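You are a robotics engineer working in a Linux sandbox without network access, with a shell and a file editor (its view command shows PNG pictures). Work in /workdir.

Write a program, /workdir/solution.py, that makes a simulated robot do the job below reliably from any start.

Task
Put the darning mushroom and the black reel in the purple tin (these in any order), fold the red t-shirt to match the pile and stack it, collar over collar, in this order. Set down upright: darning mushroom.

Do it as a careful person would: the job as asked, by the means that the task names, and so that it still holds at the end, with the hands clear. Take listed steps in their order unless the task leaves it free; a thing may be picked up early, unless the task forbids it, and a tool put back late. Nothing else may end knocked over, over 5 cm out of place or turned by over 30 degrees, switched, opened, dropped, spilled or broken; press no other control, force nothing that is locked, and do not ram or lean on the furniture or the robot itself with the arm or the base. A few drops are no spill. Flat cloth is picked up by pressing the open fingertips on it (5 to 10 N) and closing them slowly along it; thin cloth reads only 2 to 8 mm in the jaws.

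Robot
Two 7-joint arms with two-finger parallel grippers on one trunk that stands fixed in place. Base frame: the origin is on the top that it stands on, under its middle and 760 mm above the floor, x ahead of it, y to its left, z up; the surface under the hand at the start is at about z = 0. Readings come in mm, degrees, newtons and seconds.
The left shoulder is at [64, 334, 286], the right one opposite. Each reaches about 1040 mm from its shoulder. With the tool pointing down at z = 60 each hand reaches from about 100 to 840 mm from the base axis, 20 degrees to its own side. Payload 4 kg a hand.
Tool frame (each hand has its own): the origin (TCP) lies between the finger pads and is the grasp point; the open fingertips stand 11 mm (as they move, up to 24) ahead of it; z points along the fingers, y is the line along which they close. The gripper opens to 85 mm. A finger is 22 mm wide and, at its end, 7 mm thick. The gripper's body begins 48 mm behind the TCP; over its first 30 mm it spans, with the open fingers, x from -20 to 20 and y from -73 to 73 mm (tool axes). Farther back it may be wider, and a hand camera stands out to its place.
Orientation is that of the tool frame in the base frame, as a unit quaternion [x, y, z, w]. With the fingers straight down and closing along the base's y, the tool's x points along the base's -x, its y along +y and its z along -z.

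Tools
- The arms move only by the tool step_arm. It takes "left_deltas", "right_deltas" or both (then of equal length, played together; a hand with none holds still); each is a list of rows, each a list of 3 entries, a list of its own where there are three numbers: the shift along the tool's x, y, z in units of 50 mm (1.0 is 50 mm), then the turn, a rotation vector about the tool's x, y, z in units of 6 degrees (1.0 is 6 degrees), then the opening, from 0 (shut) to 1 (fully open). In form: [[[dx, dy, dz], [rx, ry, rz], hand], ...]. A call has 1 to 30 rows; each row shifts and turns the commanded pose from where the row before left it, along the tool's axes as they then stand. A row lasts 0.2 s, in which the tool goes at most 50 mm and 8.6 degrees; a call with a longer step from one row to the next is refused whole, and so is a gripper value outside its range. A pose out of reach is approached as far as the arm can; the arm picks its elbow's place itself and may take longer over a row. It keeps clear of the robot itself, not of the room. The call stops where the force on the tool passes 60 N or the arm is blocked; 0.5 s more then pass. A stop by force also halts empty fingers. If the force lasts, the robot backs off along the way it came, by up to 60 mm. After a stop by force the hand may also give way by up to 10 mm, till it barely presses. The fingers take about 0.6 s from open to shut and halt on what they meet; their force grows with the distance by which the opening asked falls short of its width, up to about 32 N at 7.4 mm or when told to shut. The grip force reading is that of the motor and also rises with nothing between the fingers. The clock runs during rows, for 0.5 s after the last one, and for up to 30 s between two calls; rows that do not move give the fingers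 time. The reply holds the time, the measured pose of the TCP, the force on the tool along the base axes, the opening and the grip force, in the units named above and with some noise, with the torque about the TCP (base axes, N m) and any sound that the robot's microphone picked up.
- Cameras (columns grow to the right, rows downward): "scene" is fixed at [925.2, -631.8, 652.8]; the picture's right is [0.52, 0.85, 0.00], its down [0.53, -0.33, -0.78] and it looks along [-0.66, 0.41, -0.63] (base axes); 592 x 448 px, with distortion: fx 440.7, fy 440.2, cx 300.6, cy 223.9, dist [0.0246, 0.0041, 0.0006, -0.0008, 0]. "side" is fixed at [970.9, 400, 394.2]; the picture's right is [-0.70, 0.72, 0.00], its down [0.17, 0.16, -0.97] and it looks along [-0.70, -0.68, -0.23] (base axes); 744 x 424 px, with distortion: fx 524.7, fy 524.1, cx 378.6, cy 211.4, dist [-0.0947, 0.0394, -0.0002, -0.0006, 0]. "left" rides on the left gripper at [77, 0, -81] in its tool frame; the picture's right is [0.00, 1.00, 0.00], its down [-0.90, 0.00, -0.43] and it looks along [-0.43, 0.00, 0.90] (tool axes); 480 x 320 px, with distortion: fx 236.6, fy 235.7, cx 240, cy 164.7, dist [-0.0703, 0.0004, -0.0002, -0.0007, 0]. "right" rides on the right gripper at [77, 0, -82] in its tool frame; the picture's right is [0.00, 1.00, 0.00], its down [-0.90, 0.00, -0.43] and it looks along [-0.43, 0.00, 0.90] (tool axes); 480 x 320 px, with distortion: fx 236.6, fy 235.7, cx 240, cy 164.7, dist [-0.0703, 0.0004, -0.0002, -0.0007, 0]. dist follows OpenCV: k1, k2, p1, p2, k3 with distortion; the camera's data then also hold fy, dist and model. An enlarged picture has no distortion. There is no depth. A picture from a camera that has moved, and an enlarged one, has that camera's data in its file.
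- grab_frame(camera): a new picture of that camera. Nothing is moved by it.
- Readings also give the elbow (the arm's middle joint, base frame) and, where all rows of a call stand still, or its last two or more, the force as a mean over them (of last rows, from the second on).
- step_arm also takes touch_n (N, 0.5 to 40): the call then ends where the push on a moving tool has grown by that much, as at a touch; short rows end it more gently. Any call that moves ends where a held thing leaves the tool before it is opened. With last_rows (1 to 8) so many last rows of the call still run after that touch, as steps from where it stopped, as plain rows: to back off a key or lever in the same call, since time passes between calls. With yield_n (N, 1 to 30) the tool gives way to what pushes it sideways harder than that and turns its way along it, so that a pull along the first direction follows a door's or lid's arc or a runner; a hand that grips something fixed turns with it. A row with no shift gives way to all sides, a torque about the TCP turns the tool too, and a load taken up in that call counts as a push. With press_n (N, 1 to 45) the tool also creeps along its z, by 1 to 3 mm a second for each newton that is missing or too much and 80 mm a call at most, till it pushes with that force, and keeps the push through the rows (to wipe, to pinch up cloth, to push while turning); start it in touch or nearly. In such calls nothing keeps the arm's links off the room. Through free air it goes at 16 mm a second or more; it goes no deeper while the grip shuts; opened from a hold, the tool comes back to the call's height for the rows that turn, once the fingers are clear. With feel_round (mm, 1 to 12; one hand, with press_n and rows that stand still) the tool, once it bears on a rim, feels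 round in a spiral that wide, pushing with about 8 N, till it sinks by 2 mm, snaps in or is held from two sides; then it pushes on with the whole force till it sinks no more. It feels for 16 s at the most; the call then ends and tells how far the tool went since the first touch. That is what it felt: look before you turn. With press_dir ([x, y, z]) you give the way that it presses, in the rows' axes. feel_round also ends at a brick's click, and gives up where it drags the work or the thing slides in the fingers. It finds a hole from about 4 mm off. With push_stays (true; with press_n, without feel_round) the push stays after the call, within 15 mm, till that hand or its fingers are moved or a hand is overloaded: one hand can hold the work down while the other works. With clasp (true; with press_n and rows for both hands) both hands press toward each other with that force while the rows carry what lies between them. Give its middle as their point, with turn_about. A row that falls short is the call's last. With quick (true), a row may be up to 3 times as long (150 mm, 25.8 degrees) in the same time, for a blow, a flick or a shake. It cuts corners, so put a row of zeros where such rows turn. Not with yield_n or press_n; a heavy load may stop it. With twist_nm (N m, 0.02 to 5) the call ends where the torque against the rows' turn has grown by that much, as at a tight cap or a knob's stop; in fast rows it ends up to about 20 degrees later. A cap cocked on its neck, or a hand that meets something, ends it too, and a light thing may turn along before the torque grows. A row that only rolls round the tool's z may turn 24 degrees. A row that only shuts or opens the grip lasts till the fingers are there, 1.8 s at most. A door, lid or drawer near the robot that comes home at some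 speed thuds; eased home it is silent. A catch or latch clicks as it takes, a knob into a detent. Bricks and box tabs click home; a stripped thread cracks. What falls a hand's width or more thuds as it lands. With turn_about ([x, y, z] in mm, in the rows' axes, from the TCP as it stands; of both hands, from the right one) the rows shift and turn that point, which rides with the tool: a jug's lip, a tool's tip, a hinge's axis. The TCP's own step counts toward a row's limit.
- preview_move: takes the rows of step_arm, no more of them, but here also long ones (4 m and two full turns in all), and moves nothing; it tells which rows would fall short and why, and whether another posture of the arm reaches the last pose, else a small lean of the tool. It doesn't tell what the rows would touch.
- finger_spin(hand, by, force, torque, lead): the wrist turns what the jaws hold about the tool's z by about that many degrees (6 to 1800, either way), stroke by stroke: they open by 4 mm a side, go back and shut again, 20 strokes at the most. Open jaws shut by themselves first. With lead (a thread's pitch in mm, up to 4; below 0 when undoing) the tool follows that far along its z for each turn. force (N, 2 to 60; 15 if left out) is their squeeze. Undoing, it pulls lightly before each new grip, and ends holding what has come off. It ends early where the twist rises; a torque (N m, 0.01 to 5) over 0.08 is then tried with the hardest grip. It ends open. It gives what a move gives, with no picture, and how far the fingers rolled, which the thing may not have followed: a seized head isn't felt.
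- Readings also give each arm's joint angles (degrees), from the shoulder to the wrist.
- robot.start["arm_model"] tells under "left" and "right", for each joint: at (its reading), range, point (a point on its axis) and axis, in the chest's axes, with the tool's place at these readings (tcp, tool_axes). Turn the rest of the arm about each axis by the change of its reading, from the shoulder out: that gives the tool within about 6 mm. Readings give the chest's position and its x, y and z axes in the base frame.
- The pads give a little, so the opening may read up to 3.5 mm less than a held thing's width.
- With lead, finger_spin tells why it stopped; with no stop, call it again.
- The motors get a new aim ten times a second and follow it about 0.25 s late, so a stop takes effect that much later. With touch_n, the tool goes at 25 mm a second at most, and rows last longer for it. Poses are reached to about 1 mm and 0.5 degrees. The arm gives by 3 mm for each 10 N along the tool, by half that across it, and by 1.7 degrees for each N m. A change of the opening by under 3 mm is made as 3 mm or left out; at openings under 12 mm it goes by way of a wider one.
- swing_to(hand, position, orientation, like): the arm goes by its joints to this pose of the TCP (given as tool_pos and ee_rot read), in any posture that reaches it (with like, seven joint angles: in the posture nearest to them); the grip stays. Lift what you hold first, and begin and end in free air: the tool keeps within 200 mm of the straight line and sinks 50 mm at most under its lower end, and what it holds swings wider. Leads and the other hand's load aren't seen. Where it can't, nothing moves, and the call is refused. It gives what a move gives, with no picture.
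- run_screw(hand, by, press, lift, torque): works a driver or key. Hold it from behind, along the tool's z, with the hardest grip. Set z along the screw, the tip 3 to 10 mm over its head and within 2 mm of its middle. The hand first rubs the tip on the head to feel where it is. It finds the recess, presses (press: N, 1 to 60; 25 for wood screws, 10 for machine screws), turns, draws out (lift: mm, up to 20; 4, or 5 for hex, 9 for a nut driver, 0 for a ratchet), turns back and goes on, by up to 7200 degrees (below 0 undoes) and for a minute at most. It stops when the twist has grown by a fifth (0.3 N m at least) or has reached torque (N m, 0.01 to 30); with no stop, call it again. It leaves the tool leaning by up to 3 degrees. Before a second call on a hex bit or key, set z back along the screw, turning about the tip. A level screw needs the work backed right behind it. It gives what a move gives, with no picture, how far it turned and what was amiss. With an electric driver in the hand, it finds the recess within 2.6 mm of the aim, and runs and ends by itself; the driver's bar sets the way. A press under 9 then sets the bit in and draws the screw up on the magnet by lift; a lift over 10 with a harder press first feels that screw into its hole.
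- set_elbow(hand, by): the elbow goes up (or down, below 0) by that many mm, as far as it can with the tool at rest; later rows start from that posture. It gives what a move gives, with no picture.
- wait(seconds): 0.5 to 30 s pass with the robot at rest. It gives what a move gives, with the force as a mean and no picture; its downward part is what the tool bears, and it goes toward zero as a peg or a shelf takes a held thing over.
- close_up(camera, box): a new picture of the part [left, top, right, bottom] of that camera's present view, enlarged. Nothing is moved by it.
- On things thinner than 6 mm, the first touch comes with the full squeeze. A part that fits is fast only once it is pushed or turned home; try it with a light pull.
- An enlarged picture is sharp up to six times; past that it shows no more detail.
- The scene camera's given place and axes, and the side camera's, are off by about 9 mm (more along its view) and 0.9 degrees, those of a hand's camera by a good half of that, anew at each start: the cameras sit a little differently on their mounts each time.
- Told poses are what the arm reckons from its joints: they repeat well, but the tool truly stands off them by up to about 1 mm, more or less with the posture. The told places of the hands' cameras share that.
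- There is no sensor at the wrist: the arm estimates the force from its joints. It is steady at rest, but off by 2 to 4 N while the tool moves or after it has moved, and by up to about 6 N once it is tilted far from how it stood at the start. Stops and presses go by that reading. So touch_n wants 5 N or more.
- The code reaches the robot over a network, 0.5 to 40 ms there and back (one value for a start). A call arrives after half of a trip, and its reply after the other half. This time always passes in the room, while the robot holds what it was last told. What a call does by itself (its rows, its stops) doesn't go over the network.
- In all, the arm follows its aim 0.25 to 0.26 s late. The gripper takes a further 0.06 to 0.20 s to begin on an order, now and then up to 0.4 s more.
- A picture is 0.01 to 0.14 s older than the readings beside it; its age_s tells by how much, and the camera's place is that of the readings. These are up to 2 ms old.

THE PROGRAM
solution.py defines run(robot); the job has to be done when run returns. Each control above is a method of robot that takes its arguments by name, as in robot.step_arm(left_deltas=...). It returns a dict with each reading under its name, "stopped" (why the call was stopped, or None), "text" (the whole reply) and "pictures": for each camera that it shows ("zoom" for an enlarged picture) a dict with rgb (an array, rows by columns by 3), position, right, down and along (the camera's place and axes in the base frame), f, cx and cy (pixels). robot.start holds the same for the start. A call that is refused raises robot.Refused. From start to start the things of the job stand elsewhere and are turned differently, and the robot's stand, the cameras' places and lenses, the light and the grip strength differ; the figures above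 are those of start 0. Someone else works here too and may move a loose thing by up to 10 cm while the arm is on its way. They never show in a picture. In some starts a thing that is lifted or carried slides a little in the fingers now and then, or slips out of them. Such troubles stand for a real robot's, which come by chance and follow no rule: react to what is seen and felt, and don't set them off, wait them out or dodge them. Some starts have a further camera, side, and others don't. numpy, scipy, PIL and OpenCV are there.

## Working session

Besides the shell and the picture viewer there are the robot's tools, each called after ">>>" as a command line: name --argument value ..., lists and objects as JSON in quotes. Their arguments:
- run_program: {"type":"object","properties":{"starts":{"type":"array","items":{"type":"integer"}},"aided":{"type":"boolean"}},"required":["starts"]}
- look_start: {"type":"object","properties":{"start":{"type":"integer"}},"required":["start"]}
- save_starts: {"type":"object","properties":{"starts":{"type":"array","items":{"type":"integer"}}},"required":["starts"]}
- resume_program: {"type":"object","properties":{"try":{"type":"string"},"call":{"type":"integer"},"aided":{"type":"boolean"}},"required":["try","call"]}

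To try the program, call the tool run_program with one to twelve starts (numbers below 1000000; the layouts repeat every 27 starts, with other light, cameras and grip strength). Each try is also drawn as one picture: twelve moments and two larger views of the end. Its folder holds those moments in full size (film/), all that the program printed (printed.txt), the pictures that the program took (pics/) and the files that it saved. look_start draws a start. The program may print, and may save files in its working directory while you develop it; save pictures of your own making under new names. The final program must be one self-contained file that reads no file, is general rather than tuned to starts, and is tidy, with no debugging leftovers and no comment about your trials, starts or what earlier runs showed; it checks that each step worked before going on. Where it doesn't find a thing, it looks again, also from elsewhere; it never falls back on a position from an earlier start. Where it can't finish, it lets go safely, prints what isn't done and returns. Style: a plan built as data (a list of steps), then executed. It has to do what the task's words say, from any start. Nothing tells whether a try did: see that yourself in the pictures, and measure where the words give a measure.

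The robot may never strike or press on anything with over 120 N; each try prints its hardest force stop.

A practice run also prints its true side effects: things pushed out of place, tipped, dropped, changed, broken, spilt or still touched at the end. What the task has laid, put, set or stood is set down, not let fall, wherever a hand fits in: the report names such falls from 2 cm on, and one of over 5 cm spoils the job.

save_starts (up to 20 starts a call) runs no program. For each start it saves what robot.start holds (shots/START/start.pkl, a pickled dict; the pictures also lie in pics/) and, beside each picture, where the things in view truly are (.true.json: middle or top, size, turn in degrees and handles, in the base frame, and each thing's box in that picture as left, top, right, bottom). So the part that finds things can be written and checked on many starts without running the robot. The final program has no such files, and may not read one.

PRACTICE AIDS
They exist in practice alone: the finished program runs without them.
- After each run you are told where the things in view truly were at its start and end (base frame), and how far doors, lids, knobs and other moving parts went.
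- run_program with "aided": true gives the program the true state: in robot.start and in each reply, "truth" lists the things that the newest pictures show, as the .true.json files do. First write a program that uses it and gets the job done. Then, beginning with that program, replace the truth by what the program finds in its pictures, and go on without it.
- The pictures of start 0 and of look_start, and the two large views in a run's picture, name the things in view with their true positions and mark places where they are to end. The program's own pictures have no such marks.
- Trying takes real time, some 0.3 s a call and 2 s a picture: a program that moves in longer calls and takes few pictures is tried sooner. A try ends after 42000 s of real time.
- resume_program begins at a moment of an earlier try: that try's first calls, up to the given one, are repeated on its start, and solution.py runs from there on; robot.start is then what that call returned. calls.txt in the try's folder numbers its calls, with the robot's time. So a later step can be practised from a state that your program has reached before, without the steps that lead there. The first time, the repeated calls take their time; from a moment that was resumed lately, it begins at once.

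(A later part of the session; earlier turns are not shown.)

```bash
cd /workdir; ls; wc -l src/* dev/*.py; cat build.sh; cat src/a_base.py src/b_arms.py
```

```text
__pycache__
build.sh
dev
mock
pics
runs
shots
solution.py
src
start0
view
   105 src/a_base.py
   319 src/b_arms.py
   231 src/c_sight.py
   102 src/d_shirt.py
    64 src/e_desk.py
   172 src/f_tin.py
   184 src/g_cloth.py
   192 src/h_spread.py
   171 src/i_fold.py
    26 dev/common.py
    14 dev/e1.py
    30 dev/e2.py
   109 dev/e3.py
    96 dev/hooks.py
    31 dev/kin.py
    89 dev/lib0.py
    93 dev/lib1.py
   156 dev/mock.py
    34 dev/mock0.py
    14 dev/mont.py
    11 dev/o.py
    30 dev/see.py
    21 dev/sheet.py
     8 dev/t.py
    33 dev/t_col.py
    23 dev/t_see.py
    19 dev/top.py
     1 dev/x1.py
  2378 total
#!/bin/sh
# usage: build.sh [extra dev files]; with no argument builds the plain program
cd /workdir; cat src/*.py "$@" > solution.py
"""Put the darning mushroom and the black reel in the purple tin, then fold the red t-shirt onto the pile.

Lengths are in mm and angles in degrees, in the robot's base frame. A hand's pose is the vector
(x, y, z, yaw, tilt_x, tilt_y, opening): the place of its shut fingertips, the heading of its camera
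side, and the lean of its fingers from straight down.
"""
import itertools
from contextlib import suppress
from dataclasses import dataclass, replace

import cv2
import numpy as np
from scipy import ndimage, optimize
from scipy.spatial.transform import Rotation

HANDS = ("left", "right")
YAW, TILT, GAP = 3, slice(4, 6), 6
OPEN = 85.0


class Trouble(Exception):
    """A step did not go as planned."""


# ---------------------------------------------------------------- geometry

def wrap(angle, period=360):
    return (angle + period / 2) % period - period / 2


def norm(v):
    return np.linalg.norm(v, axis=-1)


def unit(v):
    v = np.asarray(v, float)
    return v / np.maximum(norm(v), 1e-9)[..., None]


def dot(a, b):
    return np.sum(a * b, axis=-1)


def heading(v):
    return np.degrees(np.arctan2(v[..., 1], v[..., 0]))


def toward(angle):
    return np.stack([np.cos(np.radians(angle)), np.sin(np.radians(angle))], -1)


def left_of(v):
    return np.stack([-v[..., 1], v[..., 0]], -1)


def over(value, scale):
    """A penalty that is zero up to 0 and reaches one at the scale."""
    return (np.maximum(value, 0) / scale) ** 2


@dataclass
class Frame:
    """A place and a direction on the table; origin and axis may also be arrays of many."""
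    origin: np.ndarray
    axis: np.ndarray

    def at(self, along, across=0.0):
        return self.origin + along * self.axis + across * left_of(self.axis)

    def local(self, points):
        offset = points - self.origin
        return np.stack([dot(offset, self.axis), dot(offset, left_of(self.axis))], -1)


class Sheet:
    """A square raster on a level plane, with rows along x and columns along y."""

    def __init__(self, centre, half, step):
        self.corner, self.step = np.asarray(centre[:2], float) - half, step
        ticks = np.arange(0, 2 * half + step, step)
        self.points = self.corner + np.stack(np.meshgrid(ticks, ticks, indexing="ij"), -1)

    def read(self, image, points):
        index = np.rint((points - self.corner) / self.step).astype(int).clip(0, len(image) - 1)
        return image[index[..., 0], index[..., 1]]

    def fill(self, polygon):
        image = np.zeros(self.points.shape[:2], np.uint8)
        corners = (np.asarray(polygon) - self.corner)[:, ::-1] / self.step
        return cv2.fillPoly(image, [np.rint(corners * 16).astype(np.int32)], 1, shift=4) > 0

    def distance(self, mask):
        """Distance from the mask, negative inside it."""
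        def depth(m):
            return cv2.distanceTransform(m.astype(np.uint8), cv2.DIST_L2, 5).clip(0, 1e4)
        return (depth(~mask) - depth(mask) + np.where(mask, 0.5, -0.5)) * self.step

    def outline(self, mask):
        contours = cv2.findContours(mask.astype(np.uint8), cv2.RETR_EXTERNAL, cv2.CHAIN_APPROX_NONE)[0]
        return self.corner + self.step * max(contours, key=len)[:, 0, ::-1]

    def area(self, mask):
        return mask.sum() * self.step ** 2


# ---------------------------------------------------------------- the arms

UPPER_ARM, FOREARM, WRIST_TO_TCP, FINGERTIP = 421.0, 314.0, 310.0, 24.0
HAND_BALLS = np.array([
    (0, 0, 5, 16), (0, 0, -28, 26), (0, 42, -60, 28), (0, -42, -60, 28), (0, 0, -100, 42), (80, 0, -92, 25),
    (-50, 0, -112, 20), (56, 26, -152, 26), (56, -26, -152, 26), (0, 0, -155, 46), (0, 0, -210, 46),
    (0, 0, -260, 50), (0, 0, -310, 58)], float)
FOREARM_BALLS = np.array([(0.22, 52), (0.48, 58), (0.74, 68), (1.0, 80)])
UPPER_BALLS = np.array([(0.0, 60), (0.27, 60), (0.52, 66), (0.76, 72)])
RADII = np.r_[HAND_BALLS[:, 3], FOREARM_BALLS[:, 1], UPPER_BALLS[:, 1]]
TILT_CHANGES = np.array([t for t in itertools.product(np.arange(-77.0, 78, 7), repeat=2) if np.hypot(*t) < 80])
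FEASIBLE, TRANSIT_HEIGHT = 6.0, 150.0


def other_hand(hand):
    return HANDS[hand == "left"]


def tool_axes(yaw, tilts):
    tilts = np.atleast_2d(tilts)
    lean = Rotation.from_rotvec(np.c_[tilts[:, 1], -tilts[:, 0], np.zeros(len(tilts))], degrees=True)
    c, s = toward(yaw)
    return lean.as_matrix() @ np.array([[c, s, 0], [s, -c, 0], [0, 0, -1]])


def axes_of(pose):
    return tool_axes(pose[YAW], pose[TILT])[0]


def tcp_of(pose):
    return pose[:3] - FINGERTIP * axes_of(pose)[:, 2]


def finger_length(gap):
    """How far the fingertips stand ahead of the TCP at this opening."""
    return FINGERTIP - 57 * (1 - np.sqrt(1 - ((gap / 2 - 5) / 57) ** 2))


def moved(pose, by=(0.0, 0.0), up=0.0, gap=None):
    return np.r_[pose[:2] + by, pose[2] + up, pose[3:6], pose[GAP] if gap is None else gap]


@dataclass
class Aim:
    """Where a hand has to be; the planner picks a tilt near the liked one, out of `tilts` if these are given."""
    point: np.ndarray
    yaw: float
    gap: float = 0.0
    liked: tuple = (0.0, 0.0)
    tilts: np.ndarray = None

    def pose(self, tilts, index):
        return np.r_[self.point if self.point.ndim == 1 else self.point[index], self.yaw, tilts[index], self.gap]


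class Planner:
    """Rates and chooses hand poses by the reach of the arms and by the room around them."""

    def __init__(self, start):
        self.shoulder = {}
        for hand in HANDS:
            joints = np.array(start["arm_model"][hand]["point"]) + start["chest position"]
            self.shoulder[hand] = np.r_[joints[0, :2], joints[1, 2]]
        self.columns = [(s[:2], 50.0, s[2] + 50) for s in self.shoulder.values()]
        self.columns += [(np.zeros(2), 60.0, 135.0), (np.zeros(2), 25.0, 1500.0)]
        self.heights = None
        self.radii, self.levels = np.arange(10.0, 1300, 10), np.arange(0.0, 601, 50)
        radial = np.c_[np.arange(-45.0, 71, 5), np.zeros(24)]
        spots = np.stack(np.meshgrid(self.radii, [0.0], self.levels, indexing="ij"), -1)[:, 0, :, None]
        strain = self.posture(np.r_[0, 0, self.shoulder["left"][2]], spots, tool_axes(0, radial), 0)[0]
        self.reach_table = (strain + (radial[:, 0] / 50) ** 2).min(-1)

    @staticmethod
    def posture(shoulder, point, axes, yaw):
        """Strain, elbow and wrist of an arm that holds its elbow up."""
        fingers = axes[..., 2]
        wrist = point - (FINGERTIP + WRIST_TO_TCP) * fingers
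        span = wrist - shoulder
        length, radius = norm(span), norm(span[..., :2])
        out = unit(span * [1, 1, 0])
        reach = length.clip(120, UPPER_ARM + FOREARM - 1)
        rise = np.arctan2(span[..., 2], radius) + np.arccos(
            (UPPER_ARM ** 2 + reach ** 2 - FOREARM ** 2) / (2 * UPPER_ARM * reach))
        elbow = shoulder + UPPER_ARM * (np.cos(rise)[..., None] * out + np.sin(rise)[..., None] * [0, 0, 1])
        forearm = unit(wrist - elbow)
        hinge = unit(np.cross(forearm, fingers))
        bend = np.degrees(np.arccos(dot(forearm, fingers).clip(-1, 1)))
        swing = np.degrees(np.arccos(dot(hinge, np.cross([0, 0, 1], out)).clip(-1, 1)))
        roll = np.degrees(np.arctan2(dot(axes[..., 0], hinge), dot(axes[..., 0], np.cross(fingers, hinge))))
        turn = yaw - heading(span)
        roll = np.abs(turn + wrap(roll - turn))
        strain = (over(length - 680, 22) + over(305 - length, 25) + over(200 - radius, 80) + over(bend - 100, 8)
                  + over(30 - bend, 12) + over(swing - 50, 25) + over(roll - 140, 13))
        return strain, elbow, wrist

    def reach(self, hand, points, z):
        """A quick rating of many places for one hand."""
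        column = self.reach_table[:, np.abs(self.levels - z).argmin()]
        cost = np.interp(norm(points - self.shoulder[hand][:2]), self.radii, column)
        return cost + over(125 - norm(points), 25)

    def reach_of_either(self, points):
        return np.minimum(*(self.reach(hand, points, 0) for hand in HANDS))

    def reach_of_both(self, left, right, z=0):
        """A quick rating of many pairs of places, which also keeps the arms from crossing."""
        from_left, from_right = (unit((left + right) / 2 - self.shoulder[hand][:2]) for hand in HANDS)
        crossing = np.abs(wrap(heading(left - right) - heading(from_right - from_left)))
        return self.reach("left", left, z) + self.reach("right", right, z) + over(crossing - 35, 28)

    def bearing(self, hand, point):
        return heading(np.asarray(point)[:2] - self.shoulder[hand][:2])

    def options(self, hand, aim):
        """Tilts for an aim, with the balls that make up the arm and the cost of each."""
        tilts = aim.liked + TILT_CHANGES if aim.tilts is None else np.atleast_2d(aim.tilts)
        axes, shoulder = tool_axes(aim.yaw, tilts), self.shoulder[hand]
        cost, elbow, wrist = self.posture(shoulder, aim.point, axes, aim.yaw)
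        balls = np.concatenate([
            aim.point[..., None, :] + (HAND_BALLS[:, :3] - [0, 0, FINGERTIP]) @ axes.transpose(0, 2, 1),
            wrist[:, None] + FOREARM_BALLS[:, :1] * (elbow - wrist)[:, None],
            shoulder + UPPER_BALLS[:, :1] * (elbow - shoulder)[:, None]], 1)
        outer, radii = balls[:, :len(HAND_BALLS) + 2], RADII[:len(HAND_BALLS) + 2]
        for centre, radius, top in self.columns:
            room = np.hypot((norm(outer[..., :2] - centre) - radius).clip(0), (outer[..., 2] - top).clip(0))
            cost = cost + over(30 - (room - radii).min(1), 10)
        floor = self.heights(outer[:, 2:, :2]) if self.heights else 0
        cost = cost + over(10 - (outer[:, 2:, 2] - radii[2:] - floor).min(1), 6)
        return tilts, balls, cost + (norm(tilts - aim.liked) / 50) ** 2 + over(norm(tilts) - 78, 3)

    @staticmethod
    def clash(balls, others, margin=42):
        squares = dot(balls, balls)[..., None] + dot(others, others) - 2 * balls @ others.T
        room = np.sqrt(squares.clip(0)) - RADII[:, None] - RADII
        return over(margin - room.min((1, 2)), margin / 3.2)

    def balls(self, hand, pose):
        return self.options(hand, Aim(pose[:3], pose[YAW], tilts=pose[TILT]))[1][0]

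    def fit(self, aims, standing=None):
        """Poses for the aimed hands and their cost, with any other hand standing where it is."""
        options = {hand: self.options(hand, aim) for hand, aim in aims.items()}
        pick = {hand: option[2].argmin() for hand, option in options.items()}
        balls = {hand: self.balls(hand, pose) for hand, pose in (standing or {}).items() if hand not in aims}
        balls.update({hand: options[hand][1][pick[hand]] for hand in aims})
        clash = self.clash(balls["left"][None], balls["right"])[0] if len(balls) == 2 else 0.0
        for weight in (0.03, 0.2, 1.0) if clash > 0.05 else ():
            for hand, (_, shapes, cost) in options.items():
                clashes = self.clash(shapes, balls[other_hand(hand)])
                pick[hand] = (cost + weight * clashes).argmin()
                balls[hand], clash = shapes[pick[hand]], clashes[pick[hand]]
        poses = {hand: aim.pose(options[hand][0], pick[hand]) for hand, aim in aims.items()}
        return poses, clash + sum(options[hand][2][pick[hand]] for hand in aims)

    def fit_path(self, path, standing=None):
        fits = [self.fit(aims, standing) for aims in path]
        return [poses for poses, _ in fits], max(cost for _, cost in fits)

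    def ease(self, start, waypoints):
        """The way with poses put in whose tilts keep the arms in reach and apart, and its worst cost."""
        way, worst = [], 0.0
        for end in waypoints:
            change = {hand: pose - start[hand] for hand, pose in end.items()}
            count = 2 + int(max(max(norm(d[:3]) / 110, abs(d[YAW]) / 45) for d in change.values()))
            for share in np.arange(1, count) / count:
                between = {hand: start[hand] + share * d for hand, d in change.items()}
                poses, cost = self.fit({h: Aim(p[:3], p[YAW], p[GAP], p[TILT]) for h, p in between.items()}, start)
                way.append(poses)
                worst = max(worst, cost)
            way.append(end)
            start = {**start, **end}
        return way, worst

    def rests(self, hand, gap):
        """Raised poses ahead of a hand's own shoulder."""
        return [self.fit({hand: Aim(np.r_[self.shoulder[hand][:2] + radius * toward(angle), 420], angle, gap)})[0][hand]
                for angle in np.arange(-45.0, 46, 15) for radius in (380, 500)]

    def aside(self, hand, pose, others, sight=None):
        """The nearest pose that keeps a hand from the other arm's poses and from a camera's lines of sight."""
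        poses = [moved(pose, up=max(0, TRANSIT_HEIGHT - pose[2]))] + self.rests(hand, pose[GAP])
        balls = np.array([self.balls(hand, rest) for rest in poses])
        cost = norm(np.array(poses)[:, :3] - pose[:3]) / 500
        cost += 4 * np.max([self.clash(balls, self.balls(other_hand(hand), other), 80) for other in others], 0)
        if sight is not None:
            room = norm(balls[:, :, None] - sight) - RADII[:, None]
            cost += over(35 - room.min((1, 2)), 20)
        return poses[cost.argmin()]

    def route(self, start, goal):
        """The best way through free air to the goal poses."""
        def lifted(poses):
            return {hand: moved(pose, up=TRANSIT_HEIGHT - pose[2]) for hand, pose in poses.items()
                    if pose[2] < TRANSIT_HEIGHT - 1}

        def detour(hand, rise):
            ends = np.array([begin[hand], end[hand]])
            offsets = ends[:, :2] - self.shoulder[hand][:2]
            middle = ends.mean(0)
            point = self.shoulder[hand][:2] + unit(unit(offsets).sum(0)) * norm(offsets).mean().clip(330, 520)
            return self.fit({hand: Aim(np.r_[point, middle[2] + rise], middle[YAW], middle[GAP])})[0]

        begin, end = {**start, **lifted({h: start[h] for h in goal})}, {**goal, **lifted(goal)}
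        orders = [[[hand] for hand in order] for order in itertools.permutations(goal)]
        best = None
        for rise, order in itertools.product((None, 0, 170), [[list(goal)]] * (len(goal) - 1) + orders):
            waypoints = []
            for hands in order:
                if rise is not None:
                    waypoints.append({hand: detour(hand, rise)[hand] for hand in hands})
                waypoints.append({hand: end[hand] for hand in hands})
            way = self.ease(begin, waypoints)
            best = way if best is None or way[1] < best[1] - 0.3 else best
            if best[1] < 1.5:
                break
        if best[1] > 5 * FEASIBLE:
            raise Trouble("no free way for the arms")
        return [poses for poses in [lifted({h: start[h] for h in goal})] + best[0] + [goal] if poses]


class Arms:
    """Moves the hands through poses and tells when they do not get there."""

    def __init__(self, robot, planner):
        self.robot, self.planner, self.reply = robot, planner, robot.start
        self.pose = {}
        self.accept_measured()

    def measured(self, hand, near_yaw=None):
        axes = Rotation.from_quat(self.reply[hand + "_ee_rot"]).as_matrix()
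        point = self.reply[hand + "_tool_pos"] + FINGERTIP * axes[:, 2]
        tilt = unit(axes[:2, 2]) * np.degrees(np.arccos(np.clip(-axes[2, 2], -1, 1)))
        yaw = -heading(axes[:, 0] @ tool_axes(0, tilt)[0])
        near_yaw = self.planner.bearing(hand, point) if near_yaw is None else near_yaw
        return np.r_[point, near_yaw + wrap(yaw - near_yaw), tilt, self.gap(hand)]

    def accept_measured(self):
        for hand in HANDS:
            old = self.pose.get(hand)
            pose = self.measured(hand, None if old is None else old[YAW])
            self.pose[hand] = pose if old is None else moved(pose, gap=old[GAP])

    def gap(self, hand):
        return float(self.reply[hand + "_finger_gap"])

    def force(self, hand):
        return np.array(self.reply[hand + "_ft_force"], float)

    def now(self, hand):
        return moved(self.measured(hand, self.pose[hand][YAW]), gap=self.pose[hand][GAP])

    def commanded(self, hand):
        """The pose last sent, or the measured one if the hand is farther off than its load explains."""
        shift, turn = self.row(self.pose[hand], self.now(hand))
        astray = max(norm(shift), 1.5 * norm(turn)) > 2.5 + 0.4 * norm(self.force(hand))
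        return self.now(hand) if astray else self.pose[hand]

    @staticmethod
    def row(before, after):
        axes = axes_of(before)
        return ((tcp_of(after) - tcp_of(before)) @ axes,
                Rotation.from_matrix(axes.T @ axes_of(after)).as_rotvec(degrees=True))

    def travel(self, goal, later=(), sight=None):
        """Goes through free air; a hand with no goal makes room for this and the later poses of the other."""
        if len(goal) == 1:
            (hand, pose), = goal.items()
            idle = other_hand(hand)
            rest = self.planner.aside(idle, self.pose[idle], [pose] + [poses[hand] for poses in later], sight)
            goal = goal if np.allclose(rest, self.pose[idle]) else {**goal, idle: rest}
        self.move(*self.planner.route(self.pose, goal))

    def carry(self, waypoints, step=40.0):
        self.move(*self.planner.ease(self.pose, waypoints)[0], step=step)

    def shift(self, hands, by=(0.0, 0.0), up=0.0, gap=None, **options):
        return self.move({hand: moved(self.pose[hand], by, up, gap) for hand in hands}, **options)

    def rows(self, start, end, step, least):
        """Poses from start to end, so close together that each is one row."""
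        count = least
        while True:
            leg = [{h: start[h] + (end[h] - start[h]) * k / count for h in start} for k in range(count + 1)]
            steps = [self.row(a[h], b[h]) for a, b in zip(leg, leg[1:]) for h in start]
            excess = max(max(norm(shift) / step, norm(turn) / 8.2) for shift, turn in steps)
            if excess <= 1:
                return leg[1:]
            count = max(count + 1, int(count * excess))

    def move(self, *waypoints, step=46.0, rows=1, **options):
        """Runs through waypoints ({hand: pose}); returns False if a touch that was asked for ended it."""
        hands = [hand for hand in HANDS if any(hand in waypoint for waypoint in waypoints)]
        track = [{hand: self.pose[hand] for hand in hands}]
        for waypoint in waypoints:
            track += self.rows(track[-1], {**track[-1], **waypoint}, step, rows)
        for part in np.array_split(np.array(track[1:]), -(-(len(track) - 1) // 30)):
            self.send(list(part), options)
            if self.reply["stopped"]:
                self.accept_measured()
                if "touch_n" in options:
                    return False
                raise Trouble(self.reply["stopped"])
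            if max(norm(self.now(hand)[:3] - self.pose[hand][:3]) for hand in hands) > 25:
                self.accept_measured()
                raise Trouble("a hand did not reach its pose")
        return True

    def send(self, track, options):
        deltas = {}
        for hand in track[0]:
            poses = [self.commanded(hand)] + [poses[hand] for poses in track]
            deltas[hand + "_deltas"] = [
                [list(shift / max(50.0, norm(shift) * 1.004)), list(turn / max(6.0, norm(turn) / 1.425)),
                 float(np.clip(after[GAP] / OPEN, 0, 1))]
                for (shift, turn), after in zip(map(self.row, poses, poses[1:]), poses[1:])]
            self.pose[hand] = poses[-1]
        self.reply = self.robot.step_arm(**deltas, **options)
```

```bash
cd /workdir; cat src/c_sight.py src/d_shirt.py src/e_desk.py
```

```text
# ---------------------------------------------------------------- sight

class View:
    """A picture with its camera; `hidden` marks the pixels that the robot itself covers."""

    def __init__(self, picture):
        self.rgb = picture["rgb"]
        self.position = np.array(picture["position"], float)
        self.axes = np.array([picture[name] for name in ("right", "down", "along")], float)
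        self.focal = np.array([picture["f"], picture.get("fy", picture["f"])], float)
        self.centre = np.array([picture["cx"], picture["cy"]], float)
        self.lens = np.array(picture.get("dist") if picture.get("dist") is not None else np.zeros(5), float)
        self.hidden = np.zeros(self.rgb.shape[:2], np.uint8)

    def project(self, points):
        """Pixels of points, far outside the picture for those that the lens does not see."""
        local = (points - self.position) @ self.axes.T
        depth = np.maximum(local[..., 2], 1.0)
        x, y = local[..., 0] / depth, local[..., 1] / depth
        square = np.minimum(x * x + y * y, 2.5)
        k1, k2, p1, p2, k3 = self.lens
        scale = 1 + square * (k1 + square * (k2 + square * k3))
        bent = np.stack([x * scale + 2 * p1 * x * y + p2 * (square + 2 * x * x),
                         y * scale + p1 * (square + 2 * y * y) + 2 * p2 * x * y], -1)
        return (bent * self.focal + self.centre).clip(-4000, 4000)

    def cast(self, pixels, z):
        """Where the rays through these pixels meet the level z."""
        matrix = np.array([[self.focal[0], 0, self.centre[0]], [0, self.focal[1], self.centre[1]], [0, 0, 1]])
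        flat = cv2.undistortPoints(np.reshape(pixels, (-1, 1, 2)).astype(float), matrix, self.lens)[:, 0]
        rays = np.c_[flat, np.ones(len(flat))] @ self.axes
        points = self.position + rays * ((z - self.position[2]) / np.minimum(rays[:, 2], -0.02))[:, None]
        return points[:, :2].reshape(np.shape(pixels))

    def hide_balls(self, balls, radii):
        for ball, radius in zip(balls, radii):
            depth = (ball - self.position) @ self.axes[2]
            if depth > radius + 10:
                size = self.focal[0] * radius * norm(ball - self.position) / depth ** 2
                cv2.circle(self.hidden, tuple(int(v) for v in self.project(ball)), int(size) + 2, 1, -1)

    def hide_fingers(self, pose):
        half, tip = pose[GAP] / 2, finger_length(pose[GAP])
        for side in (1, -1):
            corners = np.array([(x * width, side * y, z) for x in (1, -1) for width, y, z in (
                (14, half - 3, tip + 4), (14, half + 12, tip + 4), (15, half - 3, tip - 42),
                (17, half + 24, tip - 36), (22, 0, -52), (22, 76, -45), (22, 76, -75), (22, 0, -75))])
            pixels = self.project(tcp_of(pose) + corners @ axes_of(pose).T)
            cv2.fillConvexPoly(self.hidden, cv2.convexHull(pixels.astype(np.int32)), 1)

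    def from_above(self, sheet, z):
        """The picture laid on the level z, and where that level is in sight."""
        pixels = self.project(np.dstack([sheet.points, np.full(sheet.points.shape[:2], z)])).astype(np.float32)
        seen = cv2.remap(1 - self.hidden, pixels, None, cv2.INTER_NEAREST, borderValue=0) > 0
        return cv2.remap(self.rgb, pixels, None, cv2.INTER_LINEAR, borderMode=cv2.BORDER_REPLICATE), seen


def tints(rgb):
    """Log ratios red to green and green to blue, and the brightness."""
    smooth = cv2.GaussianBlur(rgb.astype(np.float32), (0, 0), 0.8) + 3
    log = np.log(smooth)
    return log[..., 0] - log[..., 1], log[..., 1] - log[..., 2], smooth.max(-1)


def between(value, low, high):
    return (value > low) & (value < high)


def is_red(rgb):
    warm, yellow, bright = tints(rgb)
    return (warm > 0.48) & between(yellow, -0.2, 0.5) & (bright > 28)


def is_purple(rgb):
    warm, yellow, _ = tints(rgb)
    return (warm > 0.15) & (yellow < -0.45)


def is_yellow(rgb):
    warm, yellow, bright = tints(rgb)
    return between(warm, -0.03, 0.27) & between(yellow, 0.52, 1.2) & (bright > 1.05 * np.median(bright))


def is_pale_wood(rgb):
    warm, yellow, bright = tints(rgb)
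    return between(warm, 0.12, 0.42) & between(yellow, 0.18, 0.66) & (bright > 0.6 * np.median(bright))


def is_black(rgb):
    warm, yellow, bright = tints(rgb)
    around = cv2.dilate(cv2.medianBlur(bright.clip(0, 255).astype(np.uint8), 9), np.ones((21, 21), np.uint8))
    return between(warm, -0.2, 0.28) & between(yellow, -0.35, 0.4) & (bright < 0.68 * around)


def table_tops(rgb):
    """Masks of the two kinds of table top: brown wood and plain grey."""
    warm, yellow, bright = tints(rgb)
    wood = between(warm, 0.26, 0.8) & (yellow > 0.62)
    return wood, between(warm, -0.12, 0.24) & between(yellow, -0.1, 0.4) & (bright > 0.45 * np.median(bright))


def largest(mask):
    labels, count = ndimage.label(mask)
    return labels == 1 + np.bincount(labels.ravel())[1:].argmax() if count else mask


def disc(radius):
    return cv2.getStructuringElement(cv2.MORPH_ELLIPSE, (2 * int(radius) + 1,) * 2)


def opened(mask, radius):
    return cv2.morphologyEx(mask.astype(np.uint8), cv2.MORPH_OPEN, disc(radius)) > 0


def closed(mask, radius):
    return cv2.morphologyEx(mask.astype(np.uint8), cv2.MORPH_CLOSE, disc(radius)) > 0


def silhouette(views, sheet, z, colour):
    """The largest shape of that colour on the level z; each view fills in what those before it do not see."""
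    mask = np.zeros(sheet.points.shape[:2], bool)
    known = mask.copy()
    for view in views:
        rgb, seen = view.from_above(sheet, z)
        mask |= colour(rgb) & seen & ~known
        known |= seen
    return ndimage.binary_fill_holes(largest(opened(mask, 1))), known


def rectangle(sheet, mask):
    """The frame of the smallest rectangle round a mask, with its axis along the longer side, and its size."""
    centre, size, angle = cv2.minAreaRect(sheet.points[mask].astype(np.float32))
    return Frame(np.array(centre), toward(angle + 90 * (size[1] > size[0]))), np.array([max(size), min(size)])


def corners_of(frame, length, width):
    return np.array([frame.at(u * length / 2, v * width / 2) for u, v in ((1, 1), (-1, 1), (-1, -1), (1, -1))])


class Eyes:
    """Takes pictures, and brings a hand's camera to where it sees well."""

    def __init__(self, robot, arms):
        self.robot, self.arms, self.planner = robot, arms, arms.planner
        self.fixed = [camera for camera in robot.start["pictures"] if camera not in HANDS]
        self.mounts = {}
        for hand in HANDS:
            view, pose = View(robot.start["pictures"][hand]), arms.now(hand)
            self.mounts[hand] = (view.position - pose[:3]) @ axes_of(pose), view.axes @ axes_of(pose)

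    def view(self, camera):
        return self.masked(camera, View(self.robot.grab_frame(camera=camera)["pictures"][camera]))

    def close_up(self, camera, view, points):
        """An enlarged picture of the part of a view that holds these points."""
        pixels, size = view.project(points), np.array(view.rgb.shape[1::-1])
        half = np.clip((np.ptp(pixels, axis=0) / size).max(), 1 / 6, 0.98) * size / 2
        middle = np.clip((pixels.min(0) + pixels.max(0)) / 2, half, size - half)
        box = [int(value) for value in np.r_[middle - half, middle + half]]
        return self.masked(camera, View(self.robot.close_up(camera=camera, box=box)["pictures"]["zoom"]))

    def masked(self, camera, view):
        for hand in HANDS:
            pose, first = self.arms.now(hand), len(HAND_BALLS) * (hand == camera)
            view.hide_balls(self.planner.balls(hand, pose)[first:], RADII[first:])
            if hand == camera:
                view.hide_fingers(moved(pose, gap=self.arms.gap(hand)))
        return view

    def vantages(self, hand, points, heights):
        """For each yaw, the cost and the pose that sees these points best."""
        (mount, lens), centre, now = self.mounts[hand], points.mean(0), self.arms.pose[hand]
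        rays = np.array([np.r_[radius * toward(angle), -height] for height in heights
                         for radius in (0, 60, 130, 210, 300) for angle in np.arange(0, 360, 30 if radius else 360)])
        leans = unit(rays[:, :2]) * np.degrees(np.arctan2(norm(rays[:, :2]), -rays[:, 2]))[:, None]
        for yaw in self.planner.bearing(hand, centre) + np.arange(-105, 106, 15):
            tilts = leans + 13 * toward(yaw)
            axes = tool_axes(yaw, tilts)
            aim = Aim(centre - rays - axes @ mount, yaw, max(now[GAP], 40), tilts, tilts)
            local = (points - centre + rays[:, None]) @ axes @ lens.T
            column, row = local[..., 0] / local[..., 2], local[..., 1] / local[..., 2]
            unseen = (np.abs(column) - 0.9).clip(0) + (-row - 0.62).clip(0) + (row - 0.14).clip(0)
            cost = (self.planner.options(hand, aim)[2] + 80 * unseen.mean(1) + (norm(leans) / 22) ** 2
                    - rays[:, 2] / 150 + norm(aim.point - now[:3]) / 900 + abs(yaw - now[YAW]) / 200)
            yield cost.min(), hand, aim.pose(tilts, cost.argmin())

    def overlook(self, points, heights):
        """Moves the better hand over these points; gives the hand and its view."""
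        _, hand, pose = min((option for hand in HANDS for option in self.vantages(hand, points, heights)),
                            key=lambda option: option[0])
        camera = pose[:3] + axes_of(pose) @ self.mounts[hand][0]
        sight = np.concatenate([points + share * (camera - points) for share in np.arange(0.2, 1, 0.1)])
        self.arms.travel({hand: pose}, sight=sight)
        return hand, self.view(hand)

    def search(self, colour, z, area):
        """The rough place of a coloured thing of about that area, from where the cameras are or from elsewhere."""
        sheet = Sheet((400, 0), 700, 5.0)
        places = itertools.product((350, 620), (0, -330, 330))
        for view in itertools.chain(map(self.view, self.fixed[:1] + list(HANDS)), (
                self.overlook(at_level(ring(np.array(place), 200), 0), (560,))[1] for place in places)):
            mask = silhouette([view], sheet, z, colour)[0]
            if sheet.area(mask) > 0.35 * area:
                return sheet.points[mask].mean(0)
        raise Trouble("a thing of the job is nowhere to be seen")

    def inspect(self, colour, z, area, expected, heights=(360, 440, 520, 600)):
        """The whole shape of a coloured thing from above: the hand that saw it, its view, the raster and the mask."""
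        for attempt in range(4):
            centre = (expected.min(0) + expected.max(0)) / 2
            hand, view = self.overlook(at_level(expected + (30 + 15 * attempt) * unit(expected - centre), z), heights)
            sheet = Sheet(centre, 440, 2.0)
            mask, known = silhouette([view], sheet, z, colour)
            if sheet.area(mask) < 0.3 * area:
                expected = ring(self.search(colour, z, area), 150)
            elif attempt == 3 or known[ndimage.binary_dilation(mask, iterations=4)].all():
                return hand, view, sheet, mask
            else:
                outline = sheet.outline(mask)
                expected = outline[::len(outline) // 14]
        raise Trouble("a thing of the job is nowhere to be seen")


def at_level(points, z):
    return np.c_[points, np.full(len(points), z)]


def ring(centre, radius, count=10):
    return centre + radius * toward(np.arange(count) * 360 / count)


# ---------------------------------------------------------------- the shirt

# Landmarks of one half of the flat shirt: along it from the hem, and across from its middle.
HEM, ARMPIT, CUFF_FOOT, CUFF_TOP, SHOULDER, NECK = (0, 155), (260, 155), (243, 191), (305, 245), (365, 162), (408, 57)
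HALF_PATTERN = np.array([HEM, ARMPIT, CUFF_FOOT, CUFF_TOP, SHOULDER, NECK, (394, 28)], float)
PATTERN = np.r_[HALF_PATTERN, HALF_PATTERN[::-1] * [1, -1]]
PATTERN_SHEET = Sheet((200, 0), 520, 2.0)
PATTERN_MASK = PATTERN_SHEET.fill(PATTERN)
PATTERN_DISTANCE = PATTERN_SHEET.distance(PATTERN_MASK)
SHIRT_AREA = PATTERN_SHEET.area(PATTERN_MASK)
PATTERN_MIDDLE = PATTERN_SHEET.points[PATTERN_MASK].mean(0)[0]
CORNERS = {(name, side): np.array(place, float) * [1, side]
           for name, place in (("hem", HEM), ("cuff", CUFF_TOP)) for side in (1, -1)}
CORNER_INWARD = {(name, side): unit(way) * [1, side]
                 for name, way in (("hem", (1, -1)), ("cuff", (-0.1, -1))) for side in (1, -1)}


@dataclass
class Tip:
    """A place on the cloth's outline; `share` is how much of the ground around it is cloth."""
    point: np.ndarray
    inward: np.ndarray
    share: float = 0.25


class Cloth:
    """The shirt as seen from above."""

    def __init__(self, sheet, mask):
        self.sheet, self.mask = sheet, mask
        self.points = sheet.points[mask]
        self.centre = self.points.mean(0)
        self.outline = sheet.outline(mask)
        self.spread = sheet.area(mask) / SHIRT_AREA
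        self.distances = sheet.distance(mask)

    def distance(self, points):
        return self.sheet.read(self.distances, points)

    def ends(self):
        """The two points of the outline that lie farthest apart."""
        points = self.outline[::3]
        apart = norm(points[:, None] - points)
        return points[list(np.unravel_index(apart.argmax(), apart.shape))]

    def tip_at(self, point, radius=35.0):
        around = self.points[norm(self.points - point) < radius]
        return Tip(point, unit(around.mean(0) - point), len(around) * self.sheet.step ** 2 / (np.pi * radius ** 2))

    def tips(self):
        """The corners of the outline, the sharpest first."""
        around = disc(35 / self.sheet.step).astype(np.float32)
        share = self.sheet.read(cv2.filter2D(self.mask.astype(np.float32), -1, around / around.sum()), self.outline)
        tips = []
        for index in np.argsort(share):
            if share[index] < 0.45 and all(norm(self.outline[index] - tip.point) > 45 for tip in tips):
                tips.append(self.tip_at(self.outline[index]))
        return tips

    def fit_pattern(self):
        """The frame in which the flat shirt explains the outline best, and the misfit."""
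        points = self.outline[::max(1, len(self.outline) // 140)]

        def misfit(origin, angle):
            frame = Frame(origin[..., None, :], toward(angle))
            distance = PATTERN_SHEET.read(PATTERN_DISTANCE, frame.local(points))
            return np.where(distance > 0, np.minimum(distance, 45) / 12, np.minimum(-distance, 18) / 18).mean(-1)

        shifts = np.array(list(itertools.product(np.arange(-72.0, 73, 9), repeat=2)))
        found = []
        for angle in np.arange(0.0, 360, 5):
            origins = self.centre + shifts - PATTERN_MIDDLE * toward(angle)
            costs = misfit(origins, angle)
            found.append((costs.min(), np.r_[origins[costs.argmin()], angle]))
        fits = [optimize.minimize(lambda p: misfit(p[:2], p[2]), guess, method="Nelder-Mead", options={
            "initial_simplex": guess + np.r_[np.zeros((1, 3)), np.diag([6.0, 6.0, 2.0])], "xatol": 0.3, "fatol": 1e-3})
            for _, guess in sorted(found, key=lambda item: item[0])[:4]]
        best = min(fits, key=lambda fit: fit.fun)
        return Frame(best.x[:2], toward(best.x[2])), best.fun

    def corners(self, frame):
        """The tips that lie where the flat shirt has its corners."""
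        found, tips = {}, self.tips()
        for corner, place in CORNERS.items():
            inward = frame.at(*CORNER_INWARD[corner]) - frame.origin
            near = [tip for tip in tips if norm(tip.point - frame.at(*place)) < 48 and tip.inward @ inward > 0.5]
            if near:
                found[corner] = min(near, key=lambda tip: norm(tip.point - frame.at(*place)) + 200 * tip.share)
        return found

    def lies_flat(self, frame):
        """Whether the neck, the hem and the sides are where the flat shirt has them."""
        marks = [(388, 0, 14), (0, 0, 20)] + [(u, side * v, slack) for side in (1, -1) for u, v, slack in (
            (404, 60, 14), (394, 92, 14), (0, 75, 22), (70, 155, 28), (140, 155, 28), (210, 155, 28))]
        return self.spread > 0.86 and all(abs(self.distance(frame.at(u, v))) < slack for u, v, slack in marks)


def shows_front(view, frame):
    """Whether the deep front neckline is to be seen in a close view of the collar."""
    return False


# ---------------------------------------------------------------- the desk

PILE_TOP, PILE_AREA, CLUTTER_HEIGHT = 51.0, 43000.0, 70.0


class Desk:
    """The pile, with its axis from collar to bottom edge, and the free part of the table beside it."""

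    def __init__(self, eyes):
        self.eyes = eyes
        self.pile = self.pile_size = None
        self.shirt_place = eyes.search(is_red, 20, 0.2 * SHIRT_AREA)
        views = [self.find_pile(ring(eyes.search(is_yellow, PILE_TOP, PILE_AREA), 160))]
        across = self.pile.local(self.shirt_place)[1]
        for along in (-40, -290):
            strip = corners_of(Frame(self.pile.at(along, across), self.pile.axis), 330, 660)
            views.append(eyes.overlook(at_level(strip, 0), (520, 600))[1])
        self.sheet = Sheet(self.pile.at(-150, across), 800, 4.0)
        free = self.free_ground(views)
        self.clearances = self.sheet.distance(~free & (self.overhang(self.sheet.points) < -10))
        self.places = self.sheet.points[::6, ::6][free[::6, ::6]]

    def find_pile(self, expected):
        hand, view, sheet, mask = self.eyes.inspect(is_yellow, PILE_TOP, PILE_AREA, expected)
        frame, size = rectangle(sheet, opened(mask, 3))
        if not 0.75 < size.prod() / PILE_AREA < 1.3:
            raise Trouble("the pile is not seen clearly")
        close = self.eyes.close_up(hand, view, at_level(corners_of(frame, *size + 30), PILE_TOP))
        light = np.log(close.from_above(sheet, PILE_TOP)[0].sum(-1) + 9.0)
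        creases = np.abs(cv2.GaussianBlur(light, (0, 0), 1) - cv2.GaussianBlur(light, (0, 0), 5))
        along, across = np.moveaxis(frame.local(sheet.points), -1, 0)
        ends = [creases[between(size[0] / 2 - way * along, 18, 75) & (np.abs(across) < 60)].mean() for way in (1, -1)]
        self.pile, self.pile_size = Frame(frame.origin, frame.axis * np.sign(ends[1] - ends[0])), size
        return view

    def overhang(self, points):
        """How far points lie beyond the table, which is trusted only as far out as the pile's board reaches."""
        return dot(points - self.pile.origin, self.pile.axis) - (self.pile_size[0] / 2 + 20)

    def free_ground(self, views):
        sheet = self.sheet
        wood, plain, shirt = (np.zeros(sheet.points.shape[:2], bool) for _ in range(3))
        for view in views:
            rgb, seen = view.from_above(sheet, 0)
            for mask, match in zip((wood, plain, shirt), (*table_tops(rgb), is_red(rgb))):
                mask |= match & seen
        shirt = sheet.distance(largest(opened(shirt, 2))) < 25
        blocked = sheet.fill(corners_of(self.pile, *self.pile_size + 44)) | (self.overhang(sheet.points) > 0)
        for centre, radius, _ in self.eyes.planner.columns:
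            blocked |= norm(sheet.points - centre) < radius + 5
        plain = largest(opened(closed(plain, 1) & ~blocked, 3) | shirt)
        free = closed(opened(wood, 1) | plain, 3) & ~blocked
        labels = ndimage.label(~free)[0]
        specks = (np.bincount(labels.ravel()) * sheet.step ** 2 < 700)[labels]
        return largest(opened(free | specks, 12))

    def heights(self, points):
        return CLUTTER_HEIGHT * (self.sheet.read(self.clearances, points) < 25)

    def crowding(self, points, overhang=0.0):
        """A cost for cloth at these places."""
        return over(18 - self.sheet.read(self.clearances, points), 12) + over(self.overhang(points) - overhang, 12)
```

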